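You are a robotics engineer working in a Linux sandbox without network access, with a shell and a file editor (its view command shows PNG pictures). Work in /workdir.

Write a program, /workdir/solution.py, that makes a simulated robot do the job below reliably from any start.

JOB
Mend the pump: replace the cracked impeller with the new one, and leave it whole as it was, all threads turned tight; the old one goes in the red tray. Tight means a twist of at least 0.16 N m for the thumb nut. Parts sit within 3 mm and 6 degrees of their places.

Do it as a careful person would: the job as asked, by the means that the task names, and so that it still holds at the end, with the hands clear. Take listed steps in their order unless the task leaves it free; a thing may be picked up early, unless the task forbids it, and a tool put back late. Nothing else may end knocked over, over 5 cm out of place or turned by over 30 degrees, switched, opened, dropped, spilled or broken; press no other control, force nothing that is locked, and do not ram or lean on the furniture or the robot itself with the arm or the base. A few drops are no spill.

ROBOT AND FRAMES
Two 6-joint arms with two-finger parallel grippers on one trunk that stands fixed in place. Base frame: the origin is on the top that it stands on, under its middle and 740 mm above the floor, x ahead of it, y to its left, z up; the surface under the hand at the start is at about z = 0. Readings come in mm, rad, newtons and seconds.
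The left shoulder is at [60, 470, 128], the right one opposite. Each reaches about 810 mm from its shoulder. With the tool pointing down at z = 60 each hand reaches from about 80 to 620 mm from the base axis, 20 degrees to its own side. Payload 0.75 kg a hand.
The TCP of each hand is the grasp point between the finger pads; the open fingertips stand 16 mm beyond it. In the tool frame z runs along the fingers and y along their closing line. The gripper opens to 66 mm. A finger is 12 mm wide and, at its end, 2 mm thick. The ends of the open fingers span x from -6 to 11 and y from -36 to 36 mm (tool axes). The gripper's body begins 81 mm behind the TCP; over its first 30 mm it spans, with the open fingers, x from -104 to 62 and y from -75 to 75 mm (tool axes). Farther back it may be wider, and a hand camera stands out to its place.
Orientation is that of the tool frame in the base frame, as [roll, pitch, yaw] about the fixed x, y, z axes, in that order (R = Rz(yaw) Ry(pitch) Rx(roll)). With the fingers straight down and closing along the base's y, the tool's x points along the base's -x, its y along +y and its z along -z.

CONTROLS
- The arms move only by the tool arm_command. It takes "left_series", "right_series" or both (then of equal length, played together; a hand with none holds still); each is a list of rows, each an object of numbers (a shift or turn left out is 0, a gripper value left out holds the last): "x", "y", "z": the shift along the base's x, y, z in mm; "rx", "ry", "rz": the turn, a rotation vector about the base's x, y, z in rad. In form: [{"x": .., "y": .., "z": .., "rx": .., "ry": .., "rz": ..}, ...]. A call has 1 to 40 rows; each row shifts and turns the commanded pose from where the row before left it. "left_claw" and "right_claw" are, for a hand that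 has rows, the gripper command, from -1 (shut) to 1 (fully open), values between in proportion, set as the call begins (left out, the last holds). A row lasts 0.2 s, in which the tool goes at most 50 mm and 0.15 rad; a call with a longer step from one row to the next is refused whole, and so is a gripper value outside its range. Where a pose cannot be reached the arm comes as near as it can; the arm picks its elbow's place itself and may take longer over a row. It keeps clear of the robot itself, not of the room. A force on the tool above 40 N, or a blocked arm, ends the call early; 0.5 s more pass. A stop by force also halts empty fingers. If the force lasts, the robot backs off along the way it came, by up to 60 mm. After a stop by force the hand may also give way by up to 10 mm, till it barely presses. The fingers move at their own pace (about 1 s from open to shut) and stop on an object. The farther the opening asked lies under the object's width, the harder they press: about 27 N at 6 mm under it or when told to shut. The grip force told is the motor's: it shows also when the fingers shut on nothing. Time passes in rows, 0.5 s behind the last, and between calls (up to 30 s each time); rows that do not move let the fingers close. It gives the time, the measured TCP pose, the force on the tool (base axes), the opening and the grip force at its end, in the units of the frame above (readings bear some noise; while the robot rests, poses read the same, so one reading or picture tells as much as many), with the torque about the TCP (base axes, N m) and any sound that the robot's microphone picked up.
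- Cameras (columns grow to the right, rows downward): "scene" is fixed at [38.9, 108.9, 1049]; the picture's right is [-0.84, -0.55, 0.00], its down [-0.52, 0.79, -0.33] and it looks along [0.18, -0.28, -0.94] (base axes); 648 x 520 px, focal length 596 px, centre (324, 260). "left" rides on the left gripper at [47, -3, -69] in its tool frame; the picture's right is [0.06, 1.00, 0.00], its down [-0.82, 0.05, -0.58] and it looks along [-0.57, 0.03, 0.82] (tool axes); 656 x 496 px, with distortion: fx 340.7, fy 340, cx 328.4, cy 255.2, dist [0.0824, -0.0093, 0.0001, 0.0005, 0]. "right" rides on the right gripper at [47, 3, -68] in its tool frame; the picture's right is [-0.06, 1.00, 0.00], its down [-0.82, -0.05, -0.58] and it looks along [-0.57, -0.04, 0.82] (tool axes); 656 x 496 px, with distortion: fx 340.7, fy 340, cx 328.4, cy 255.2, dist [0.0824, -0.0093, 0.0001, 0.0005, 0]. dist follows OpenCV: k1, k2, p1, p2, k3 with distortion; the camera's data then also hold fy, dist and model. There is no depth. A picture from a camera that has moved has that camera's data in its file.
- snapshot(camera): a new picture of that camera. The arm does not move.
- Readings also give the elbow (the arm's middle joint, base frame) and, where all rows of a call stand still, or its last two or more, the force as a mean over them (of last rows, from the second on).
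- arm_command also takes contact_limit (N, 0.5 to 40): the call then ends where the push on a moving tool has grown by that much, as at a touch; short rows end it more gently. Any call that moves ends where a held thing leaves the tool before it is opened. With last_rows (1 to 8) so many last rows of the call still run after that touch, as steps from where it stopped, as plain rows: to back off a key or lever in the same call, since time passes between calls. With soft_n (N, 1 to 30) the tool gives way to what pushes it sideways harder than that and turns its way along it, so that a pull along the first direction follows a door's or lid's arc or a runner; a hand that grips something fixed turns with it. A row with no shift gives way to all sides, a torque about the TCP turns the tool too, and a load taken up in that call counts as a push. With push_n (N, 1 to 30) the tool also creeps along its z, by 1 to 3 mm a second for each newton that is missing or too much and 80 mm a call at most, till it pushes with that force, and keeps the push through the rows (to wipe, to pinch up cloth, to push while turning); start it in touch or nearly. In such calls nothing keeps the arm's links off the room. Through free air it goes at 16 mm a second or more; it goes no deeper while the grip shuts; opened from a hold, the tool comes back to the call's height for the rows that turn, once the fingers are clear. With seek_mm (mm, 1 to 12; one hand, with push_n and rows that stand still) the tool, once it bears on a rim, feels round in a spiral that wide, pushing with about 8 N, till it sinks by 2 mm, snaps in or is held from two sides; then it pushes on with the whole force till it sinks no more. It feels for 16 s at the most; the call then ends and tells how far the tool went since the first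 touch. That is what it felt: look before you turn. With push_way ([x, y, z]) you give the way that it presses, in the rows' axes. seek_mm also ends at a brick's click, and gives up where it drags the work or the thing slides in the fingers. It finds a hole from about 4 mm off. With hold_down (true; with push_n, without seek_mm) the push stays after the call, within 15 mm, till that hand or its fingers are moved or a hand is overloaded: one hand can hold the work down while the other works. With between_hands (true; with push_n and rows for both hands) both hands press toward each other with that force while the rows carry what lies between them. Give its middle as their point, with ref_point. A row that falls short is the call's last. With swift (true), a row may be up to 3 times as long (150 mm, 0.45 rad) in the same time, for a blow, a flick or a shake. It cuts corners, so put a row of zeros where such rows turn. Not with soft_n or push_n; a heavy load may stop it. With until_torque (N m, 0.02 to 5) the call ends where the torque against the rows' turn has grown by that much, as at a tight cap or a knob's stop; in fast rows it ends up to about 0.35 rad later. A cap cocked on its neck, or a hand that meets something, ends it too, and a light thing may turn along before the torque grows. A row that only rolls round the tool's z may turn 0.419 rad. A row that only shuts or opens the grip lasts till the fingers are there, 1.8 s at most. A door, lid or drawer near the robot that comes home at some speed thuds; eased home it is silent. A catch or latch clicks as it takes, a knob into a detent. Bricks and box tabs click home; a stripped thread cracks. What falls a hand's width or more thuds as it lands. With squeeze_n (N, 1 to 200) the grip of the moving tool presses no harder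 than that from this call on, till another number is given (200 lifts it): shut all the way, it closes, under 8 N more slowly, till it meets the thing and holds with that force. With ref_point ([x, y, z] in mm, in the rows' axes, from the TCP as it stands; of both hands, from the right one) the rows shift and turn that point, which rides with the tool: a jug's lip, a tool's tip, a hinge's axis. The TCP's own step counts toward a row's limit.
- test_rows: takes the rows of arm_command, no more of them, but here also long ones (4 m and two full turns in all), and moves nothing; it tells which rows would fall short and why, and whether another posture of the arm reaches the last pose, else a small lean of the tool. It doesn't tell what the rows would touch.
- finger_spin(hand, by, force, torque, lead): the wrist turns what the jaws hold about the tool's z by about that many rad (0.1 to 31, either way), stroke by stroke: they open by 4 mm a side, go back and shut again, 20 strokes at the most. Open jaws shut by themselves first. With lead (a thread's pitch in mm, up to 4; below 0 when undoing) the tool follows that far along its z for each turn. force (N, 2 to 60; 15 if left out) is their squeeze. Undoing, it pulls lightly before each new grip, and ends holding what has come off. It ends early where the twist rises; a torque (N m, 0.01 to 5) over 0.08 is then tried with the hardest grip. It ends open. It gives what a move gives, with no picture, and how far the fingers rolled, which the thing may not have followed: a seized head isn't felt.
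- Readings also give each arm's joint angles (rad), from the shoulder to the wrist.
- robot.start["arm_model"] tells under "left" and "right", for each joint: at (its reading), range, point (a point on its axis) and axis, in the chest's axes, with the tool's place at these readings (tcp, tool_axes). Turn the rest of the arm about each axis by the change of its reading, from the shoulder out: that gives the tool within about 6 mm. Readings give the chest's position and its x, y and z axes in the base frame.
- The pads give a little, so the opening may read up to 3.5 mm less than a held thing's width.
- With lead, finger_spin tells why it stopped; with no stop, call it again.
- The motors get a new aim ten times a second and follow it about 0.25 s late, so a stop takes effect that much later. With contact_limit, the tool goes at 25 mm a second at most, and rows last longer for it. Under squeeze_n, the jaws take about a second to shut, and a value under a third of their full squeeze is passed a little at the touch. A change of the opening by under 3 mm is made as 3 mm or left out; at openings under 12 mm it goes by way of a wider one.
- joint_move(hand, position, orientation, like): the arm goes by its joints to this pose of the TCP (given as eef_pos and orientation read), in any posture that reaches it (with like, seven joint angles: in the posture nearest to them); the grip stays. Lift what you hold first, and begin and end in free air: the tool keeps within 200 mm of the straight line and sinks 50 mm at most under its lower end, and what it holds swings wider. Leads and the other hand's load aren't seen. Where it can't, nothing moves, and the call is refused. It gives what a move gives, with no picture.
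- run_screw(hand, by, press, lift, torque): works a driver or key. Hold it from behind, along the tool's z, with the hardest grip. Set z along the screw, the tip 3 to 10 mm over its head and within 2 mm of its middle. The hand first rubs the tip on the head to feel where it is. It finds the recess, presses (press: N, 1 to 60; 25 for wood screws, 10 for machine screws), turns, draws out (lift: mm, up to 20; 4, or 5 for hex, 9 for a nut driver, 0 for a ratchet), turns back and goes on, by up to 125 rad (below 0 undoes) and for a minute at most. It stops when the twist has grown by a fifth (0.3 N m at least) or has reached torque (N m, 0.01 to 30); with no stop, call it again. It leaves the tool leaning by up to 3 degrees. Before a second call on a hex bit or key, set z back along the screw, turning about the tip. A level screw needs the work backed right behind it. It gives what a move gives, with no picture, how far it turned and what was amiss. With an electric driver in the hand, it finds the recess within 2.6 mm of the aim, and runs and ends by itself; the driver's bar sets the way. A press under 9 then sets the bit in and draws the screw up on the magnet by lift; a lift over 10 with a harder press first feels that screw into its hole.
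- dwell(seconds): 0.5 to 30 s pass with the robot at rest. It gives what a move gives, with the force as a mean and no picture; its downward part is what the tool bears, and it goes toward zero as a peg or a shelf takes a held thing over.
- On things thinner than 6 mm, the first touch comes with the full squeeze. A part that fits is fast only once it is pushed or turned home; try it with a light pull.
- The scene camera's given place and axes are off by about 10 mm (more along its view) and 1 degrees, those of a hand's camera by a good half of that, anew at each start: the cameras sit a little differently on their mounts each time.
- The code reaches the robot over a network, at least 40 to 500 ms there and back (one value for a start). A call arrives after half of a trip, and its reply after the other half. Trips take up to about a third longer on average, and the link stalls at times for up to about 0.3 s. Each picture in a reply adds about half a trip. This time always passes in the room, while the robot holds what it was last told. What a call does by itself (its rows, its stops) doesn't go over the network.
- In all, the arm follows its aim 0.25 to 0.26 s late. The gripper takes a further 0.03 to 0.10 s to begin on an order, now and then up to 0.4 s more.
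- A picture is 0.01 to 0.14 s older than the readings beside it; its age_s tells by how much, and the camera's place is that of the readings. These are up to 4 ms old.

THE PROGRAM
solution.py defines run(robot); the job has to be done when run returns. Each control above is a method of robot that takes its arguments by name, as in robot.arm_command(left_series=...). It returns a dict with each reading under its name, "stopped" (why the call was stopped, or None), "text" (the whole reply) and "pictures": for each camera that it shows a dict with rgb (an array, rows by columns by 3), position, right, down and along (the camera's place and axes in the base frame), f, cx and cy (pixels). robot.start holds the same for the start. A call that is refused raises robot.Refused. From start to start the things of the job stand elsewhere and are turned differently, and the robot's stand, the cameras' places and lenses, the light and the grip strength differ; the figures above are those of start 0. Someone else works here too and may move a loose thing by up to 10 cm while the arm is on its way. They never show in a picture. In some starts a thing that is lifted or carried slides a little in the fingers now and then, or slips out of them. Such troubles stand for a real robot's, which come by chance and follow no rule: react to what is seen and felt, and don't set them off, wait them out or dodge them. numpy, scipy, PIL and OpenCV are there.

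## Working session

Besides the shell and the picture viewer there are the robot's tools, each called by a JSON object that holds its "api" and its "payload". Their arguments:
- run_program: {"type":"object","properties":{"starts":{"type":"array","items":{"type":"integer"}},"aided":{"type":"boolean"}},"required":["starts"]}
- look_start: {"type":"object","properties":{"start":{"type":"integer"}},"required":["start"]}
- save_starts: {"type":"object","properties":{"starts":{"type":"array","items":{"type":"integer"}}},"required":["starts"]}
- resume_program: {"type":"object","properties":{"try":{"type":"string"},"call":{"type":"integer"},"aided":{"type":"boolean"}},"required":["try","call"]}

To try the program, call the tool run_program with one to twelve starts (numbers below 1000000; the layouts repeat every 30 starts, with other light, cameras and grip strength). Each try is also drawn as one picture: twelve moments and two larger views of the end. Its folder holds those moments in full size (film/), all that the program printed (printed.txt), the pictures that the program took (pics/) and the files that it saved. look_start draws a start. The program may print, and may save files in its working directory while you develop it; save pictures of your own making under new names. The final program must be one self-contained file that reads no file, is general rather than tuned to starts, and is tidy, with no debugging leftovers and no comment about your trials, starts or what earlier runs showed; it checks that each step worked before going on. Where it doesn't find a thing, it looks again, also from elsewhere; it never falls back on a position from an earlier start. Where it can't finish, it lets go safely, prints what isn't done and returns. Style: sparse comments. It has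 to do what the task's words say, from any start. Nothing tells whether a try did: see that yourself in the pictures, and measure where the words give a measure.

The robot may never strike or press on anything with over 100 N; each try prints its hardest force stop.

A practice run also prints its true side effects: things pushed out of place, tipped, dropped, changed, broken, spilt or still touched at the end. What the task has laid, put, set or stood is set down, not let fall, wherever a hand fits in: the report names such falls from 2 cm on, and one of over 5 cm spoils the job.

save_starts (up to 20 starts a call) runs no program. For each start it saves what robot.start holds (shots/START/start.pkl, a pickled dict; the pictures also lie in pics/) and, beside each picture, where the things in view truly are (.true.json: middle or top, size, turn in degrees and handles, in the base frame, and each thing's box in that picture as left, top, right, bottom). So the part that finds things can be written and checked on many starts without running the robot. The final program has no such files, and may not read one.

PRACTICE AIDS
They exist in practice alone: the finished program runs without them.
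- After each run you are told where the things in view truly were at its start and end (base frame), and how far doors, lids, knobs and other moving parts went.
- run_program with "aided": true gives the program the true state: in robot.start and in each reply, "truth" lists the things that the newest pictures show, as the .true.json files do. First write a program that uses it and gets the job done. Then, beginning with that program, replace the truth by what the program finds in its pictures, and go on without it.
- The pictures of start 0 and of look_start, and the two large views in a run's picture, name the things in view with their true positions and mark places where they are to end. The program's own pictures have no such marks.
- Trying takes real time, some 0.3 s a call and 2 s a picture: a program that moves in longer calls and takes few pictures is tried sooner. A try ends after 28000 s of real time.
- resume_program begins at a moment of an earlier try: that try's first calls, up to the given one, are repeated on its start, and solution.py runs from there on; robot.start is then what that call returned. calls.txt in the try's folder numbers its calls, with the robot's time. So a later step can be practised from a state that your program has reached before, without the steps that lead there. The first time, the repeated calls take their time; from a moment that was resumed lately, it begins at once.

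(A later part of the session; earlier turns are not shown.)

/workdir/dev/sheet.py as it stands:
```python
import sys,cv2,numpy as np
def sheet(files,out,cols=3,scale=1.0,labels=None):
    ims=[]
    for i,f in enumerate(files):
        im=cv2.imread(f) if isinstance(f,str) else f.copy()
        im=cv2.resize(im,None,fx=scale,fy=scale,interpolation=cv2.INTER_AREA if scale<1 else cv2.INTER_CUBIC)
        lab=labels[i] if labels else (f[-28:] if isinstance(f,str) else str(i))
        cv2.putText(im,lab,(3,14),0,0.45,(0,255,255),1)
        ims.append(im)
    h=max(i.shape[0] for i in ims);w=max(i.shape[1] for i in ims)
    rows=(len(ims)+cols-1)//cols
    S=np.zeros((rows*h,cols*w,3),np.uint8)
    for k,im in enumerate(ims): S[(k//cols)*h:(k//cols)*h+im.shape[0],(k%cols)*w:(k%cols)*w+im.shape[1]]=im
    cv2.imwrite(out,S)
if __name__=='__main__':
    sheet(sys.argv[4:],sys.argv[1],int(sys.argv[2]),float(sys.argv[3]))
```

```bash
cd /workdir/runs/004_start0; ls . pics film; cat calls.txt; head -c 4500 printed.txt | tail -c 3000; grep want printed.txt
```

```text
.:
calls.txt
film
film.png
pics
printed.txt
solution.py

film:
00_0s.png
01_0s.png
02_6s.png
03_6s.png
04_11s.png
05_11s.png
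06_18s.png
07_18s.png
08_25s.png
09_25s.png
10_25s.png
11_25s.png

pics:
000_left.json
000_left.png
000_right.json
000_right.png
000_scene.json
000_scene.png
002_right.json
002_right.png
004_right.json
004_right.png
007_right.json
007_right.png
011_left.json
011_left.png
013_left.json
013_left.png
015_right.json
015_right.png
018_right.json
018_right.png
020_right.json
020_right.png
023_right.json
023_right.png
1 1.7 s arm_command
2 2.0 s snapshot
3 3.8 s arm_command
4 4.0 s snapshot
5 6.3 s arm_command
6 6.6 s snapshot
7 9.1 s arm_command
8 11.5 s arm_command
9 11.8 s snapshot
10 13.6 s arm_command
11 13.9 s snapshot
12 16.2 s arm_command
13 16.5 s snapshot
14 17.9 s arm_command
15 18.2 s snapshot
16 20.6 s arm_command
17 20.9 s snapshot
18 24.6 s arm_command
19 25.0 s snapshot
, -236.0, 7.0], 'size': [130.0, 120.0, 13.0], 'yaw': -61.0, 'tilt': 0, 'foot_top_z': [0.0, 13.0]}, {'name': 'pump leaflet', 'centre': [602.0, -228.0, 133.0], 'size': [420.0, 193.0, 265.0], 'yaw': -88.0, 'tilt': 0, 'foot_top_z': [0.0, 265.0]}]
right want [380, -228, 250] got [378.3, -225.8, 243.7] [-3.131, 0.48, -3.131] None [] 1.7
time_s: 1.7
left_eef_pos: [350.0, 57.6, 232.2]
left_orientation: [3.128, -0.009, 3.141]
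left_wrist_force: [0.9, -0.7, 0.5]
left_torque: [0.05, 0.01, 0.0]
left_opening: 66.0
left_grasp_force: 0.1
left_joint angles: [0.958, 0.62, 0.0, 0.634, 0.0, 1.906, 0.956]
left_elbow: [188.0, 287.9, 338.0]
right_eef_pos: [378.3, -225.8, 243.7]
right_orientation: [-3.131, 0.48, -3.131]
right_wrist_force: [2.5, 3.7, 1.8]
right_torque: [-0.03, 0.08, 0.01]
right_opening: 66.0
right_grasp_force: 0.1
right_joint angles: [0.826, -0.086, 0.0, 1.693, -0.374, 1.222, 0.89]
right_elbow: [83.2, -445.0, 432.2]
right joints allow a turn about the tool's z of: [2.094, -3.84]
chest position: [0.0, 0.1, 128.0]
chest axes: [[1.0, 0.0, 0.0], [0.0, 1.0, 0.0], [0.0, 0.0, 1.0]]
dict_keys(['stopped', 'text', 'time_s', 'left_eef_pos', 'left_orientation', 'left_wrist_force', 'left_torque', 'left_opening', 'left_grasp_force', 'left_joint angles', 'left_elbow', 'right_eef_pos', 'right_orientation', 'right_wrist_force', 'right_torque', 'right_opening', 'right_grasp_force', 'right_joint angles', 'right_elbow', "right joints allow a turn about the tool's z of", 'chest position', 'chest axes', 'truth', 'pictures'])
dict_keys(['stopped', 'text', 'taken', 'truth', 'pictures'])
taken
right want [450, -120, 230] got [449.4, -126.3, 231.1] [3.133, 0.511, 3.137] None [] 3.8
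dict_keys(['stopped', 'text', 'taken', 'truth', 'pictures'])
taken
right want [450, -330, 230] got [452.7, -320.8, 226.7] [-3.137, 0.494, 3.14] None [] 6.3
dict_keys(['stopped', 'text', 'taken', 'truth', 'pictures'])
taken
right want [250, -228, 250] got [249.0, -234.6, 252.9] [-3.128, 0.01, 3.142] None [] 9.1
left want [226, 227, 70] got [226.0, 229.2, 73.4] [3.136, -0.004, 3.14] None [] 11.5
dict_keys(['stopped', 'text', 'taken', 'truth', 'pictures'])
taken
left want [246, 227, 200] got [243.9, 225.8, 193.2] [3.135, -0.005, 3.14] None [] 13.6
dict_keys(['stopped', 'text', 'taken', 'truth', 'pictures'])
taken
right want [np.float64(167.0), np.float64(-17.0), 200] got [167.6, -18.2, 203.4] [3.133, 0.018, 3.141] None [] 16.2
dict_keys(['stopped', 'text', 'taken', 'truth', 'pictures'])
taken
right want [np.float64(167.0), np.float64(-17.0), 160] got [165.6, -14.2, 164.7] [3.133, 0.004, 3.142] None [] 17.9
dict_keys(['stopped', 'text', 'taken', 'truth', 'pictures'])
taken
right want [np.float64(167.0), np.float64(-17.0), 160] got [165.9, -17.4, 158.5] [3.14, -0.01, -2.363] None [] 20.6
dict_keys(['stopped', 'text', 'taken', 'truth', 'pictures'])
taken
right want [np.float64(167.0), np.float64(-17.0), 160] got [167.7, -18.8, 156.3] [3.126, 0.002, -0.786] None [] 24.6
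dict_keys(['stopped', 'text', 'taken', right want [380, -228, 250] got [378.3, -225.8, 243.7] [-3.131, 0.48, -3.131] None [] 1.7
right want [450, -120, 230] got [449.4, -126.3, 231.1] [3.133, 0.511, 3.137] None [] 3.8
right want [450, -330, 230] got [452.7, -320.8, 226.7] [-3.137, 0.494, 3.14] None [] 6.3
right want [250, -228, 250] got [249.0, -234.6, 252.9] [-3.128, 0.01, 3.142] None [] 9.1
left want [226, 227, 70] got [226.0, 229.2, 73.4] [3.136, -0.004, 3.14] None [] 11.5
left want [246, 227, 200] got [243.9, 225.8, 193.2] [3.135, -0.005, 3.14] None [] 13.6
right want [np.float64(167.0), np.float64(-17.0), 200] got [167.6, -18.2, 203.4] [3.133, 0.018, 3.141] None [] 16.2
right want [np.float64(167.0), np.float64(-17.0), 160] got [165.6, -14.2, 164.7] [3.133, 0.004, 3.142] None [] 17.9
right want [np.float64(167.0), np.float64(-17.0), 160] got [165.9, -17.4, 158.5] [3.14, -0.01, -2.363] None [] 20.6
right want [np.float64(167.0), np.float64(-17.0), 160] got [167.7, -18.8, 156.3] [3.126, 0.002, -0.786] None [] 24.6
```

View /workdir/runs/004_start0/film.png

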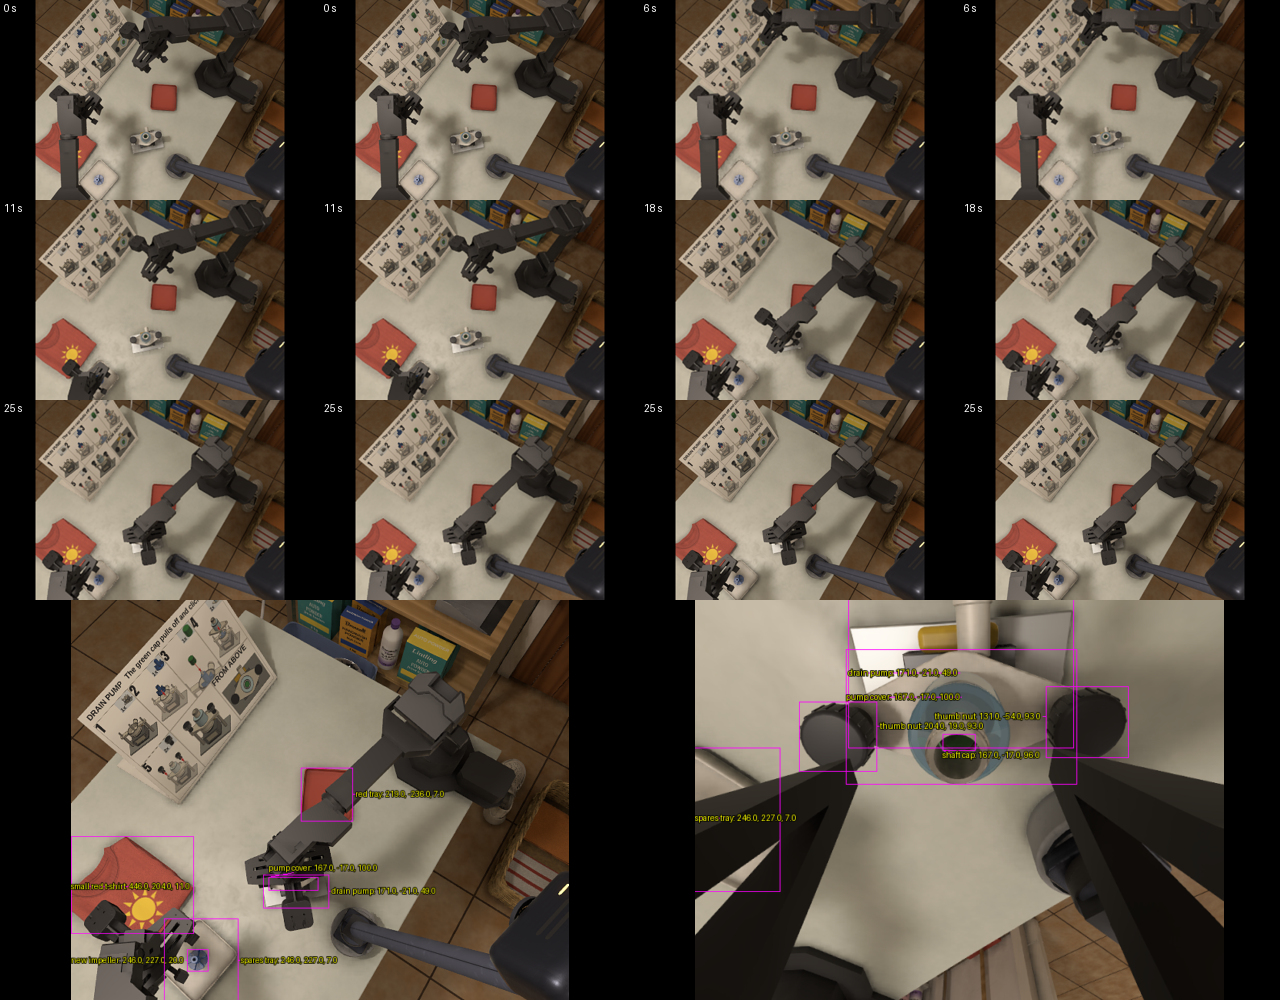

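```bash
cd /workdir; python3 - <<'E'
import cv2,sys
sys.path.insert(0,'dev')
from sheet import sheet
P='runs/004_start0/pics/'
sheet([cv2.rotate(cv2.imread(P+f),cv2.ROTATE_180) for f in ['002_right.png','004_right.png','007_right.png']],'dev/a.png',2,1.5)
sheet([P+f for f in ['011_left.png','013_left.png','015_right.png','018_right.png','020_right.png','023_right.png']],'dev/b.png',3,1.0)
E
```

```text
(no output)
```

View /workdir/dev/a.png

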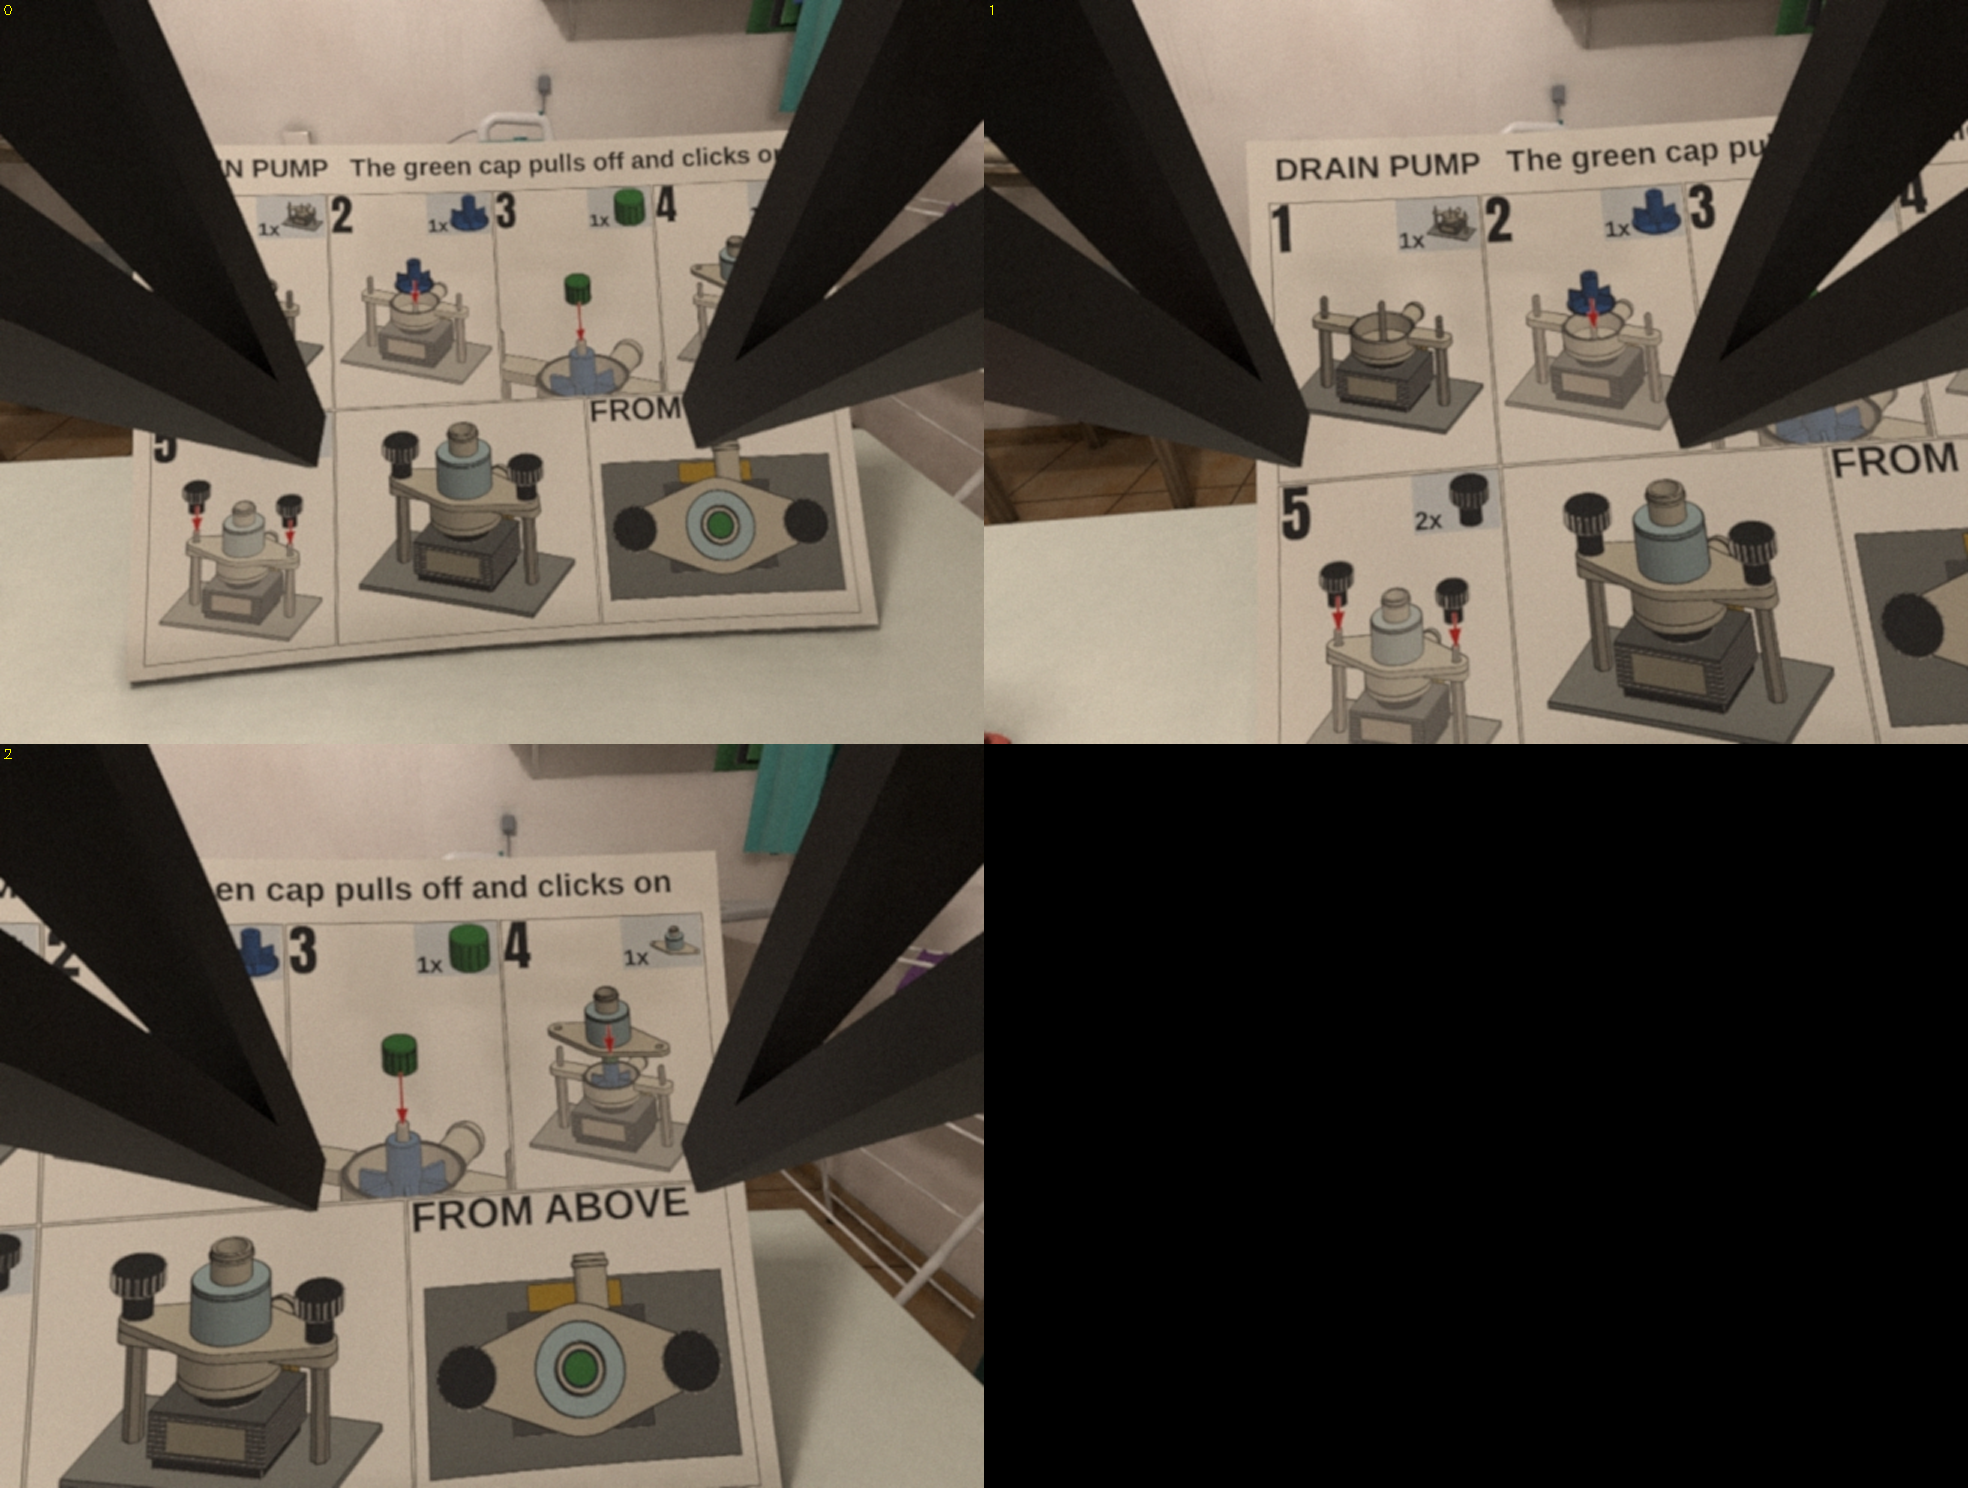

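View /workdir/dev/b.png

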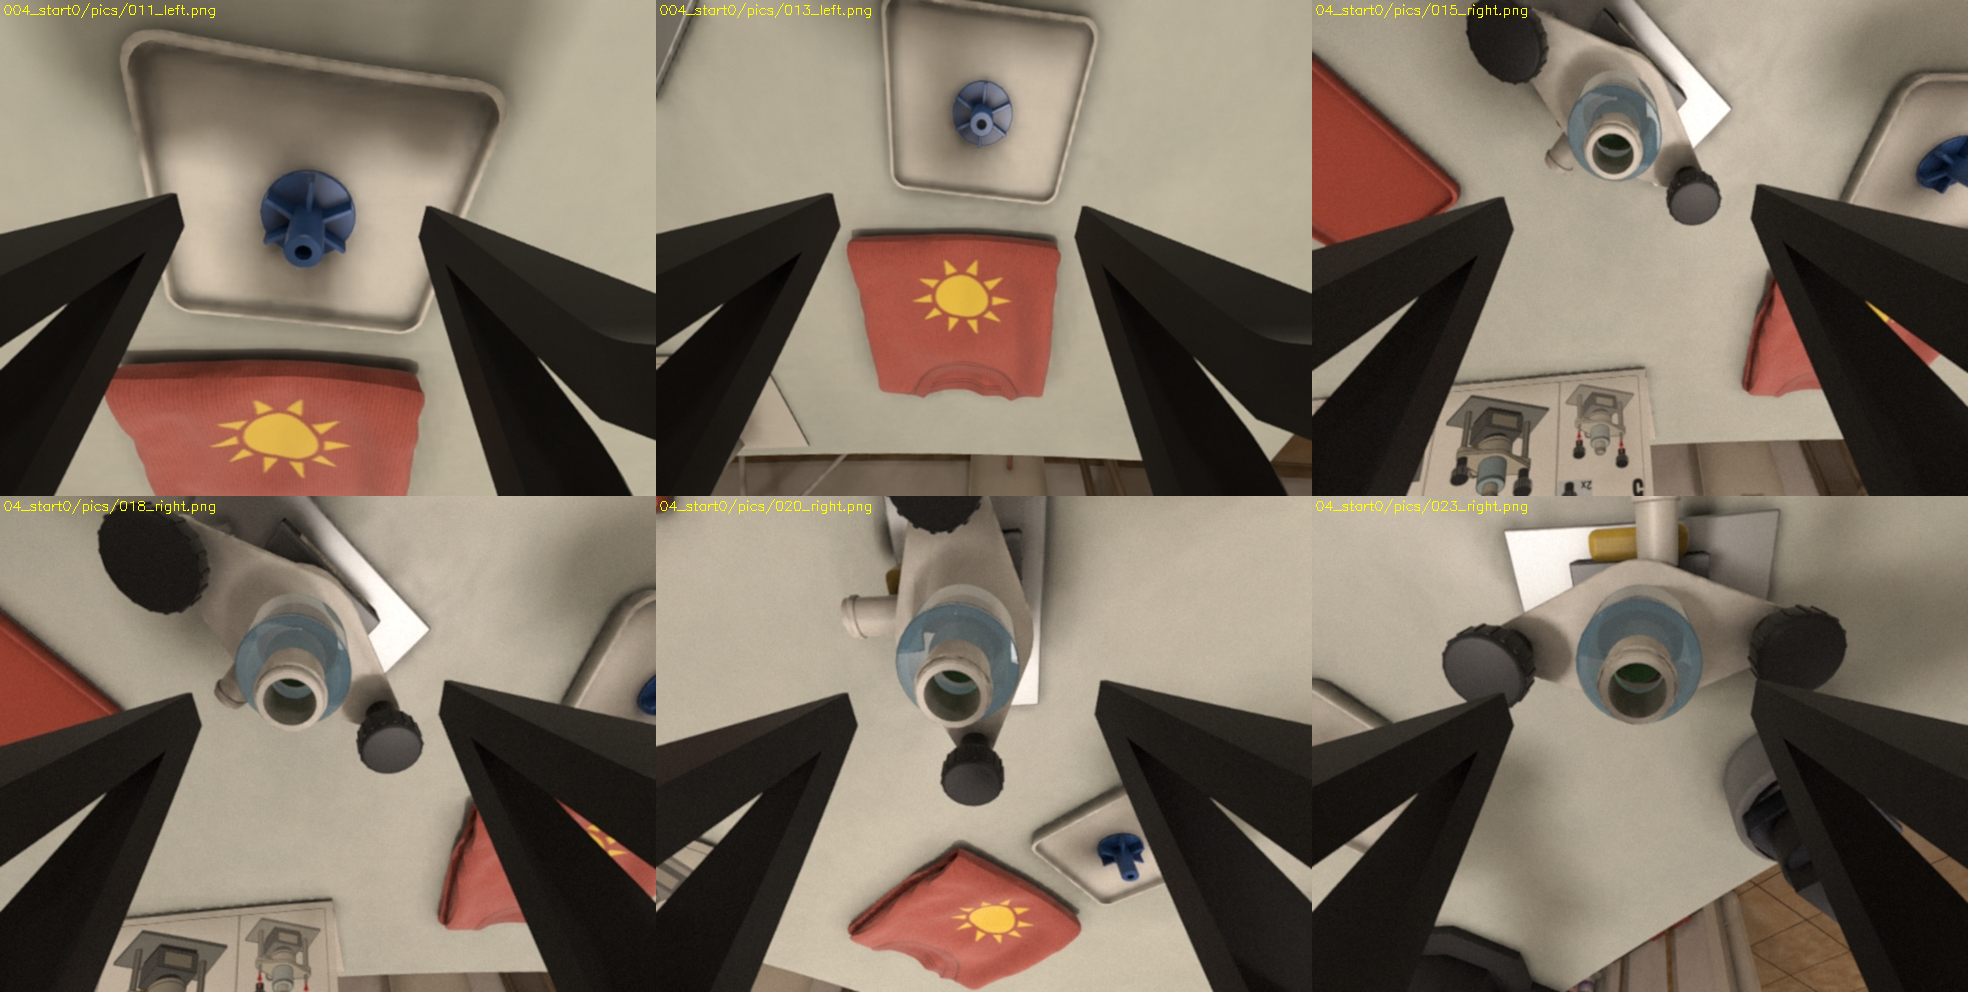

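```bash
cd /workdir; head -c 200 runs/004_start0/printed.txt; echo; python3 - <<'E'
import json,numpy as np
for s in list(range(30,40)):
    t=json.load(open(f'shots/{s}/pics/000_scene.true.json'))['things']
    print(s,' | '.join(f"{x['name']} {[int(v) for v in x.get('centre',[])]} {x.get('yaw')}" for x in t if 'centre' in x and x['name'] in('pump cover','red tray','spares tray')))
import collections
sz=collections.defaultdict(set)
for s in range(40):
    t=json.load(open(f'shots/{s}/pics/000_scene.true.json'))['things']
    for x in t:
        if 'foot_top_z' in x: sz[x['name']].add((tuple(x['size']),tuple(x['foot_top_z'])))
for k,v in sz.items(): print(k,v)
E
pip list 2>/dev/null | head -40; which gcc g++ cc
```

```text
/workdir/runs/004_start0 3.13.15 (main, Aug  5 2026, 12:25:43) [GCC 15.3.0]
[{'name': 'drain pump', 'centre': [171.0, -21.0, 49.0], 'size': [140.0, 90.0, 97.0], 'yaw': -135.0, 'tilt': 0, 'foot_top_z':
30 pump cover [167, -17, 100] -135.0 | red tray [219, -236, 7] -61.0 | spares tray [246, 227, 7] -96.0
31 pump cover [133, 17, 100] -83.0 | red tray [92, -146, 7] -87.0 | spares tray [67, 267, 7] -80.0
32 pump cover [197, -29, 100] 114.0 | red tray [135, 172, 7] 88.0 | spares tray [99, -258, 7] 66.0
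33 pump cover [203, 55, 100] -49.0 | spares tray [206, 281, 7] -72.0 | red tray [169, -221, 7] -51.0
34 pump cover [147, 55, 100] -96.0 | red tray [234, -198, 7] -84.0 | spares tray [209, 290, 7] -77.0
35 pump cover [249, 71, 100] -87.0 | red tray [271, -223, 7] -102.0 | spares tray [239, 336, 7] -90.0
36 pump cover [120, 37, 100] -73.0 | red tray [235, -200, 7] -90.0 | spares tray [178, 293, 7] -54.0
37 pump cover [149, 38, 100] -30.0 | red tray [184, -260, 7] -72.0 | spares tray [167, 230, 7] -95.0
38 pump cover [243, 12, 100] -89.0 | red tray [213, -183, 7] -88.0 | spares tray [188, 334, 7] -110.0
39 pump cover [136, -63, 100] -95.0 | red tray [142, -269, 7] -85.0 | spares tray [119, 205, 7] -94.0
drain pump {((140.0, 90.0, 97.0), (0.0, 97.0))}
new impeller {((42.0, 42.0, 31.0), (4.0, 35.0))}
pump cover {((123.0, 57.0, 56.0), (72.0, 128.0))}
shaft cap {((15.0, 15.0, 14.0), (89.0, 103.0))}
thumb nut {((27.0, 27.0, 31.0), (78.0, 109.0))}
spares tray {((130.0, 120.0, 13.0), (0.0, 13.0))}
red tray {((130.0, 120.0, 13.0), (0.0, 13.0))}
pump leaflet {((420.0, 193.0, 265.0), (0.0, 265.0))}which: no gcc in (/usr/local/sbin:/usr/local/bin:/usr/sbin:/usr/bin:/sbin:/bin)
which: no g++ in (/usr/local/sbin:/usr/local/bin:/usr/sbin:/usr/bin:/sbin:/bin)
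which: no cc in (/usr/local/sbin:/usr/local/bin:/usr/sbin:/usr/bin:/sbin:/bin)
```

```bash
cd /workdir; cat > solution.py <<'E'
import numpy as np, cv2, pickle, os, sys, time
from scipy.spatial.transform import Rotation as Rot

def Rm(o): return Rot.from_euler('xyz', o).as_matrix()
DOWN = np.diag([-1., 1, -1])
def Rz(a): return Rot.from_rotvec([0,0,a]).as_matrix()
def Ry(a): return Rot.from_rotvec([0,a,0]).as_matrix()

def run(robot):
    LOG=[]
    st = {'last': robot.start}
    T = {t['name']: t for t in robot.start['truth']}
    cmd = {h:(np.array(robot.start[h+'_eef_pos']), Rm(robot.start[h+'_orientation'])) for h in ('left','right')}
    def go(h, p, R, still=0, **kw):
        p0,R0=cmd[h]
        d = np.array(p)-p0; w = Rot.from_matrix(R@R0.T).as_rotvec()
        n = int(max(np.linalg.norm(d)/35, np.linalg.norm(w)/0.12))+1
        row = dict(zip(['x','y','z','rx','ry','rz'], map(float, np.r_[d, w]/n)))
        r = robot.arm_command(**{h+'_series': [row]*n+[{'x':0}]*still}, **kw)
        cmd[h]=(np.array(p,float),R)
        st['last'] = r
        LOG.append(('go',h,cmd[h],{k:v for k,v in r.items() if k not in('truth','pictures')}))
        print(h, 'cmd', np.round(p,1), 'err', np.round(np.array(r[h+'_eef_pos'])-p,1), np.round(np.degrees(Rot.from_matrix(Rm(r[h+'_orientation'])@R.T).as_rotvec()),1), r[h+'_wrist_force'], r['stopped'], r['time_s'])
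        return r
    def snap(c):
        r = robot.snapshot(camera=c)
        LOG.append(('snap',c,r['pictures'][c],st['last'][c+'_eef_pos'],st['last'][c+'_orientation'],st['last'][c+'_joint angles'],st['last'][c+'_opening']))
        return r
    t0=time.time()
    c = np.array(T['pump cover']['centre']); c[2]=0
    go('left',[300,330,250],DOWN)
    go('right', c+[0,0,240], DOWN)
    R=Rz(np.pi/2)@DOWN
    p=c+[0,0,170]
    go('right', p, R); snap('right')
    for k in range(3): go('right',p,R,still=4)
    snap('right')
    for ax in range(3):
        e=np.eye(3)[ax]
        for s in [2,4,6,8,10,8,6,4,2,0,-2,-4,-6,-8,-10,-5,0]:
            go('right',p+s*e,R)
            if ax==0 and s in(10,-10,0,6,-6): snap('right')
    print('real',time.time()-t0)
    for yaw in (0,45,90,135):
        for z,tilt in ((190,0),(110,-0.7),(160,0.3)):
            R=Rz(np.radians(yaw))@Ry(tilt)@DOWN
            off=Rz(np.radians(yaw))@[-90 if tilt<0 else 0,0,0]
            go('right',c+[0,0,200],R)
            go('right',c+off+[0,0,200],R)
            go('right',c+off+[0,0,z],R); snap('right')
            go('right',c+off+[0,0,200],R)
    print('real',time.time()-t0)
    for cl in (1,0.5,0,-0.5,-1):
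        go('left',[300,330,250],DOWN,still=5,left_claw=cl); snap('left'); print(st['last']['left_opening'],st['last']['left_grasp_force'])
    print('real',time.time()-t0)
    pickle.dump(LOG,open('log.pkl','wb'))
E
```

```text
(no output)
```

{"api": "run_program", "payload": {"starts": [21], "aided": true}}

```text
start 21: the program ran to its end; ended at 126 s after 136 calls; force stops 0; side effects: none; picture: runs/005_start21/film.png
truly, at the start (base frame, mm): drain pump middle [253.0, 43.0, 49.0], turned -89.0 degrees; new impeller middle [218.0, 284.0, 20.0], turned -175.0 degrees; pump cover middle [248.0, 43.0, 100.0], turned -89.0 degrees; shaft cap middle [248.0, 43.0, 96.0], turned -89.0 degrees; thumb nut middle [247.0, 95.0, 93.0], turned -89.0 degrees; thumb nut middle [249.0, -9.0, 93.0], turned -89.0 degrees; red tray top [244.0, -216.0, 4.0], turned -112.0 degrees; red tray middle [244.0, -216.0, 7.0], turned -112.0 degrees; small red t-shirt middle [446.0, 254.0, 11.0], its own corners (two of the hem, then the upper outer ends) [[555.0, 281.0, 12.0], [555.0, 207.0, 8.0], [476.0, 188.0, 9.0], [474.0, 319.0, 11.0]], the middle of its top edge [558.0, 259.0, 8.0], 27% lying open; spares tray middle [218.0, 284.0, 7.0], turned -85.0 degrees; pump leaflet middle [600.0, -120.0, 133.0], turned -90.0 degrees
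truly, at the end (base frame, mm): drain pump middle [253.0, 43.0, 49.0], turned -89.0 degrees; new impeller middle [218.0, 284.0, 20.0], turned -175.0 degrees; pump cover middle [248.0, 43.0, 100.0], turned -89.0 degrees; shaft cap middle [248.0, 43.0, 96.0], turned -89.0 degrees; thumb nut middle [247.0, 95.0, 93.0], turned -89.0 degrees; thumb nut middle [249.0, -9.0, 93.0], turned -89.0 degrees; spares tray middle [218.0, 284.0, 7.0], turned -85.0 degrees; red tray middle [244.0, -216.0, 7.0], turned -112.0 degrees; small red t-shirt middle [446.0, 254.0, 11.0], its own corners (two of the hem, then the upper outer ends) [[555.0, 281.0, 12.0], [555.0, 207.0, 8.0], [476.0, 188.0, 9.0], [474.0, 319.0, 11.0]], the middle of its top edge [558.0, 259.0, 8.0], 27% lying open; pump leaflet middle [600.0, -120.0, 133.0], turned -90.0 degrees
5 -18.6] [ 4.3  2.1 -0.3] [-0.4, -0.7, -2.3] None 89.5
right cmd [248.  43. 200.] err [  9.2 -41.9 -13. ] [4.6 1.8 1.2] [2.7, 4.5, 0.5] None 91.3
right cmd [248. -47. 200.] err [ 10.8 -40.5  -6.9] [5.6 1.5 0.6] [2.7, 2.2, 0.3] None 92.4
right cmd [248. -47. 110.] err [  8.1 -42.5   7.6] [7.  0.6 1.2] [0.5, 0.6, 1.9] None 93.6
right cmd [248. -47. 200.] err [  8.1 -45.2 -13.6] [5.1 2.4 0.7] [0.1, 0.3, -1.6] None 94.9
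right cmd [248.  43. 200.] err [ 10.1 -43.9   2.1] [ 8.   1.  -0.4] [-1.8, -5.3, -2.6] None 97.4
right cmd [248.  43. 200.] err [ 12.2 -39.   -3.4] [ 8.7  0.8 -0.2] [-3.3, -6.1, -3.6] None 98.4
right cmd [248.  43. 160.] err [ 10.  -44.8 -18.9] [ 4.7  2.  -0.4] [3.3, 8.3, 0.7] None 99.3
right cmd [248.  43. 200.] err [  9.7 -44.5   2.1] [ 7.8  0.9 -0.4] [-2.4, -5.1, -2.3] None 100.5
right cmd [248.  43. 200.] err [  9.5 -42.6 -16.6] [ 2.4  7.2 -0.4] [2.0, 5.3, 1.7] None 102.5
right cmd [248.  43. 200.] err [  9.6 -42.7 -16.4] [ 2.4  7.2 -0.3] [1.6, 3.8, -0.2] None 103.3
right cmd [248.  43. 190.] err [  9.1 -43.3 -16.3] [ 2.4  7.3 -0.2] [2.9, 6.2, 2.3] None 104.1
right cmd [248.  43. 200.] err [  8.2 -44.8 -19.8] [ 2.1  7.3 -0.1] [-0.8, -0.9, -1.7] None 105.0
right cmd [248.  43. 200.] err [ 10.8 -44.1 -16.5] [2.6 7.1 0.5] [3.6, 3.7, 0.4] None 106.9
right cmd [311.6 -20.6 200. ] err [  6.9 -44.6 -14.6] [3.2 8.  0.1] [-1.1, -0.9, -0.9] None 108.1
right cmd [311.6 -20.6 110. ] err [  6.3 -46.7   4.1] [4.5 6.  0.8] [1.1, 0.6, 1.0] None 109.3
right cmd [311.6 -20.6 200. ] err [  7.3 -45.1 -19.8] [3.  8.3 0.3] [-0.2, -0.1, -2.8] None 110.6
right cmd [248.  43. 200.] err [  8.3 -46.3  -0.6] [ 4.3  7.  -0.1] [-3.2, -7.1, -2.8] None 113.0
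right cmd [248.  43. 200.] err [  9.1 -46.3  -0.5] [ 4.2  6.6 -0.1] [-3.3, -6.2, -2.4] None 113.7
right cmd [248.  43. 160.] err [ 10.6 -44.  -17.7] [ 2.2  7.1 -0.4] [2.3, 7.8, 1.5] None 114.7
right cmd [248.  43. 200.] err [  8.7 -46.4  -0.7] [ 4.3  6.6 -0.4] [-2.6, -6.8, -2.4] None 115.8
real 157.61261367797852
left cmd [300 330 250] err [-1.1  2.5  2.8] [-0.5 -0.2  0.2] [0.3, 0.0, 0.3] None 117.6
66.1 0.0
left cmd [300 330 250] err [-1.3  2.1  2.8] [-0.7 -0.   0.2] [0.8, -1.2, 0.7] None 119.7
50.1 0.1
left cmd [300 330 250] err [-1.1  2.7  2.7] [-0.6 -0.1  0.3] [0.1, 1.1, 0.1] None 121.8
33.0 0.0
left cmd [300 330 250] err [-1.   2.6  2.7] [-0.6 -0.2  0. ] [1.0, -0.1, 0.8] None 123.9
16.0 0.0
left cmd [300 330 250] err [-1.1  2.8  2.9] [-0.4 -0.2 -0.1] [-0.8, -0.7, -1.5] None 126.0
0.0 25.5
real 172.40987420082092
```

```bash
cd /workdir; head -90 runs/005_start21/printed.txt | cut -c1-120
```

```text
left cmd [300 330 250] err [ 2.  -0.6  0.5] [-0.1  0.2  0.2] [3.0, -2.4, 1.5] None 1.8
right cmd [248.  43. 240.] err [ 17.8 -36.9   2.9] [ 0.3 -0.4 -0.1] [-1.4, -3.3, -1.0] None 3.4
right cmd [248.  43. 170.] err [ 15.7 -34.2 -16.7] [-1.8  1.8 -0.2] [3.3, 7.5, 1.5] None 6.8
right cmd [248.  43. 170.] err [ 15.7 -34.4 -16.7] [-1.8  1.8 -0. ] [2.7, 6.9, 2.1] None 8.5
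right cmd [248.  43. 170.] err [ 15.7 -34.6 -16.5] [-1.8  1.8 -0. ] [3.0, 6.1, 0.2] None 10.1
right cmd [248.  43. 170.] err [ 16.  -34.6 -16.3] [-1.8  1.8 -0. ] [2.4, 6.6, 1.5] None 11.6
right cmd [250.  43. 170.] err [ 14.8 -35.4 -16. ] [-1.8  1.8 -0. ] [1.8, 3.5, 0.9] None 12.5
right cmd [252.  43. 170.] err [ 14.5 -35.7 -14.1] [-1.6  1.8 -0. ] [-0.8, -3.0, -2.1] None 13.3
right cmd [254.  43. 170.] err [ 14.5 -36.  -12. ] [-1.4  1.7 -0. ] [-1.8, -2.8, -2.1] None 14.1
right cmd [256.  43. 170.] err [ 13.9 -36.5 -11.6] [-1.3  1.7  0.1] [0.0, 0.3, -0.7] None 15.1
right cmd [258.  43. 170.] err [ 14.1 -36.9  -9.7] [-1.1  1.6  0.1] [-1.4, -3.6, -2.2] None 15.9
right cmd [256.  43. 170.] err [ 16.7 -36.6  -8.7] [-1.   1.5  0.1] [1.3, 2.7, 1.2] None 16.8
right cmd [254.  43. 170.] err [ 17.8 -36.5 -10.8] [-1.1  1.6 -0. ] [2.3, 5.5, 0.7] None 17.6
right cmd [252.  43. 170.] err [ 17.9 -36.  -11.4] [-1.2  1.6 -0. ] [3.3, 6.9, 2.1] None 18.5
right cmd [250.  43. 170.] err [ 17.2 -35.6 -13.2] [-1.4  1.7 -0. ] [3.8, 6.5, 3.1] None 19.3
right cmd [248.  43. 170.] err [ 18.  -35.2 -13.6] [-1.5  1.7 -0. ] [2.9, 5.6, 1.8] None 20.1
right cmd [246.  43. 170.] err [ 18.5 -35.  -14.9] [-1.6  1.8 -0. ] [2.7, 6.5, 2.4] None 21.0
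right cmd [244.  43. 170.] err [ 18.6 -35.1 -17.1] [-1.9  1.9 -0. ] [2.9, 7.7, 2.3] None 21.7
right cmd [242.  43. 170.] err [ 18.5 -35.8 -17.1] [-1.9  1.9 -0. ] [3.6, 7.7, 1.4] None 22.5
right cmd [240.  43. 170.] err [ 17.9 -35.2 -16.7] [-1.9  1.8 -0. ] [3.6, 7.5, 1.6] None 23.4
right cmd [238.  43. 170.] err [ 18.1 -35.5 -17. ] [-1.8  1.8 -0. ] [3.7, 7.3, 1.2] None 24.2
right cmd [243.  43. 170.] err [ 14.3 -36.2 -16.8] [-1.9  1.9  0.1] [-1.6, -1.7, -2.6] None 25.1
right cmd [248.  43. 170.] err [ 13.8 -36.6 -13.2] [-1.4  1.7 -0. ] [-1.2, -3.1, -1.4] None 25.9
right cmd [248.  45. 170.] err [ 14.5 -37.3  -6.9] [-0.8  1.4 -0. ] [-1.2, -4.2, -1.8] None 26.8
right cmd [248.  47. 170.] err [ 15.2 -38.1  -0.9] [-0.2  1.2 -0. ] [-2.7, -6.2, -2.7] None 27.6
right cmd [248.  49. 170.] err [ 15.7 -38.3   0.1] [-0.1  1.1 -0. ] [-3.1, -7.0, -3.5] None 28.4
right cmd [248.  51. 170.] err [ 16.2 -38.7  -0.7] [-0.2  1.1 -0. ] [-2.5, -6.5, -2.2] None 29.2
right cmd [248.  53. 170.] err [ 16.1 -38.5   0.2] [-0.2  1.1 -0. ] [-3.8, -7.4, -2.7] None 29.9
right cmd [248.  51. 170.] err [ 16.2 -36.1   0.3] [-0.1  1.1 -0. ] [1.4, 1.9, 1.6] None 30.7
right cmd [248.  49. 170.] err [ 16.  -35.   -4.4] [-0.5  1.3 -0. ] [1.0, 4.8, 2.0] None 31.5
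right cmd [248.  47. 170.] err [ 15.7 -34.1 -10.1] [-1.   1.5 -0. ] [2.9, 5.7, 1.7] None 32.3
right cmd [248.  45. 170.] err [ 15.2 -33.3 -15.3] [-1.5  1.7 -0. ] [2.5, 6.9, 1.6] None 33.1
right cmd [248.  43. 170.] err [ 15.2 -33.7 -18.2] [-1.9  1.9 -0. ] [2.8, 7.9, 1.8] None 33.9
right cmd [248.  41. 170.] err [ 14.9 -34.2 -18.2] [-1.9  1.9 -0. ] [3.3, 7.1, 1.5] None 34.6
right cmd [248.  39. 170.] err [ 15.4 -33.8 -16.7] [-1.8  1.9 -0. ] [3.9, 7.7, 0.8] None 35.4
right cmd [248.  37. 170.] err [ 14.7 -34.2 -16.5] [-1.8  1.9 -0. ] [2.7, 7.6, 1.5] None 36.2
right cmd [248.  35. 170.] err [ 14.9 -33.8 -17.2] [-1.8  1.9 -0. ] [2.7, 7.2, 1.4] None 37.0
right cmd [248.  33. 170.] err [ 15.1 -34.3 -17.7] [-1.8  1.9 -0. ] [2.4, 7.2, 1.6] None 37.8
right cmd [248.  38. 170.] err [ 15.5 -37.9 -12.4] [-1.3  1.7 -0. ] [-0.7, -3.8, -1.7] None 38.5
right cmd [248.  43. 170.] err [ 16.2 -39.1  -0.7] [-0.1  1.1 -0. ] [-3.1, -7.5, -2.9] None 39.3
right cmd [248.  43. 172.] err [ 16.1 -39.1   0.1] [-0.1  1.1 -0. ] [-2.1, -6.9, -3.0] None 40.1
right cmd [248.  43. 174.] err [ 16.2 -39.   -0.1] [-0.1  1.1 -0. ] [-2.8, -6.6, -2.3] None 40.9
right cmd [248.  43. 176.] err [ 16.3 -38.2  -0.3] [-0.1  1.1 -0. ] [-3.1, -7.0, -1.9] None 41.7
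right cmd [248.  43. 178.] err [ 16.2 -37.3  -0.5] [-0.2  1.1 -0. ] [-2.1, -6.6, -3.8] None 42.5
right cmd [248.  43. 180.] err [ 16.1 -37.1   0.3] [-0.1  1.1 -0. ] [-2.9, -6.6, -2.6] None 43.3
right cmd [248.  43. 178.] err [ 16.6 -36.1   2. ] [ 0.1  1.  -0. ] [0.2, 1.4, 1.0] None 44.0
right cmd [248.  43. 176.] err [ 16.5 -36.1  -0.6] [-0.1  1.1 -0. ] [1.0, 2.4, 2.2] None 44.8
right cmd [248.  43. 174.] err [ 16.4 -36.2  -2. ] [-0.3  1.2 -0. ] [1.2, 3.7, 1.6] None 45.6
right cmd [248.  43. 172.] err [ 16.4 -36.3  -2.3] [-0.4  1.2 -0. ] [1.6, 3.6, 1.6] None 46.4
right cmd [248.  43. 170.] err [ 16.1 -36.4  -4.9] [-0.6  1.4 -0. ] [2.1, 4.6, 1.8] None 47.2
right cmd [248.  43. 168.] err [ 16.3 -35.9  -3.1] [-0.5  1.3 -0. ] [2.6, 4.1, 1.5] None 48.0
right cmd [248.  43. 166.] err [ 16.1 -36.4  -6.2] [-0.7  1.4 -0. ] [1.9, 4.4, 2.2] None 48.8
right cmd [248.  43. 164.] err [ 16.3 -35.8  -4.5] [-0.6  1.3 -0. ] [3.2, 3.6, 1.0] None 49.5
right cmd [248.  43. 162.] err [ 16.  -36.3  -7.6] [-0.9  1.5 -0. ] [2.4, 5.3, 2.1] None 50.3
right cmd [248.  43. 160.] err [ 16.1 -36.4  -7.4] [-0.9  1.5 -0.1] [2.1, 4.3, 2.2] None 51.1
right cmd [248.  43. 165.] err [ 15.2 -37.8 -12. ] [-1.3  1.6 -0. ] [-1.6, -4.1, -1.9] None 51.9
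right cmd [248.  43. 170.] err [ 15.3 -38.  -11.6] [-1.2  1.6 -0. ] [-1.6, -3.9, -2.4] None 52.7
real 73.18242907524109
right cmd [248.  43. 200.] err [ 15.5 -37.2  -0.6] [-0.  -0.   0.2] [-2.4, -8.1, -3.0] None 56.1
right cmd [248.  43. 200.] err [ 15.6 -37.1  -0.5] [-0.  -0.   0.1] [-2.7, -6.4, -2.7] None 56.8
right cmd [248.  43. 190.] err [ 16.1 -36.1  -6.6] [-0.6  0.3  0.1] [2.4, 4.4, 1.8] None 57.6
right cmd [248.  43. 200.] err [ 15.5 -37.4  -3.6] [-0.3  0.1  0.1] [-2.2, -5.8, -2.7] None 58.5
right cmd [248.  43. 200.] err [ 15.6 -33.8 -17.5] [-2.   0.9  0.1] [0.8, 5.9, 0.7] None 60.3
right cmd [158.  43. 200.] err [ 17.1 -32.2 -15.3] [-1.6 -0.   0.5] [0.4, 5.8, 0.4] None 61.5
right cmd [158.  43. 110.] err [ 15.7 -36.1   3.8] [ 0.4 -0.   0.1] [0.0, 1.5, 1.0] None 62.7
right cmd [158.  43. 200.] err [ 16.4 -37.4 -20.5] [-2.4 -0.5  0.4] [-0.1, 0.0, -1.3] None 64.0
right cmd [248.  43. 200.] err [ 14.5 -36.6   0.6] [ 0.3 -0.6 -0.6] [-3.2, -4.9, -3.7] None 66.4
right cmd [248.  43. 200.] err [ 14.5 -36.8  -1.4] [ 0.  -0.2 -0.4] [-3.2, -5.9, -2.7] None 67.2
right cmd [248.  43. 160.] err [ 14.7 -34.5 -15.9] [-1.3  0.8 -0.4] [4.9, 7.7, 1.1] None 68.1
right cmd [248.  43. 200.] err [ 16.  -35.7   1.6] [ 0.4 -0.4 -0.6] [-3.2, -5.0, -1.1] None 69.2
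right cmd [248.  43. 200.] err [ 17.9 -33.1 -17. ] [-1.7  1.4 -0.3] [4.2, 7.9, 2.7] None 71.2
right cmd [248.  43. 200.] err [ 18.1 -33.8 -18.9] [-1.6  1.3 -0.1] [3.7, 8.7, 3.0] None 72.0
right cmd [248.  43. 190.] err [ 17.6 -34.6 -17.5] [-1.6  1.3 -0.1] [3.4, 7.7, 2.6] None 72.8
right cmd [248.  43. 200.] err [ 16.5 -36.8 -16.7] [-1.4  1.3 -0.1] [-0.7, -2.0, -3.3] None 73.7
right cmd [248.  43. 200.] err [ 17.  -34.2 -14.4] [-1.6  1.1  0.3] [1.6, 5.0, -0.1] None 75.5
right cmd [184.4 -20.6 200. ] err [ 16.9 -33.8  -8.3] [-0.8  0.5  0.6] [-0.1, 3.4, -0.2] None 76.7
right cmd [184.4 -20.6 110. ] err [ 15.9 -37.5   7.6] [0.7 0.1 0.3] [0.3, 1.1, 1.7] None 77.8
right cmd [184.4 -20.6 200. ] err [ 16.  -37.5 -15.2] [-1.7  0.4  0.5] [-0.2, 0.0, -1.7] None 79.2
right cmd [248.  43. 200.] err [  9.3 -38.3   0.7] [ 6.8 -5.  -0.1] [-3.4, -4.9, -3.6] None 81.6
right cmd [248.  43. 200.] err [ 10.5 -35.1  -4.1] [ 7.1 -5.1 -0.2] [-3.2, -6.8, -3.6] None 82.4
right cmd [248.  43. 160.] err [  8.  -43.2 -20.2] [ 2.7 -3.  -0. ] [3.4, 7.4, 0.9] None 83.4
right cmd [248.  43. 200.] err [ 12.6 -33.2  -6.4] [ 7.3 -5.1 -0.3] [-2.4, -3.9, -4.2] None 85.0
right cmd [248.  43. 200.] err [  9.6 -39.6 -14.6] [ 4.8  1.8 -0.4] [2.6, 6.4, 2.7] None 87.0
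right cmd [248.  43. 200.] err [  9.2 -40.8 -17.4] [ 4.5  2.  -0.4] [2.7, 8.3, 1.4] None 87.8
right cmd [248.  43. 190.] err [  8.9 -42.1 -16.5] [ 4.5  2.  -0.4] [2.4, 7.1, 1.3] None 88.6
right cmd [248.  43. 200.] err [  8.1 -43.5 -18.6] [ 4.3  2.1 -0.3] [-0.4, -0.7, -2.3] None 89.5
right cmd [248.  43. 200.] err [  9.2 -41.9 -13. ] [4.6 1.8 1.2] [2.7, 4.5, 0.5] None 91.3
right cmd [248. -47. 200.] err [ 10.8 -40.5  -6.9] [5.6 1.5 0.6] [2.7, 2.2, 0.3] None 92.4
right cmd [248. -47. 110.] err [  8.1 -42.5   7.6] [7.  0.6 1.2] [0.5, 0.6, 1.9] None 93.6
right cmd [248. -47. 200.] err [  8.1 -45.2 -13.6] [5.1 2.4 0.7] [0.1, 0.3, -1.6] None 94.9
```

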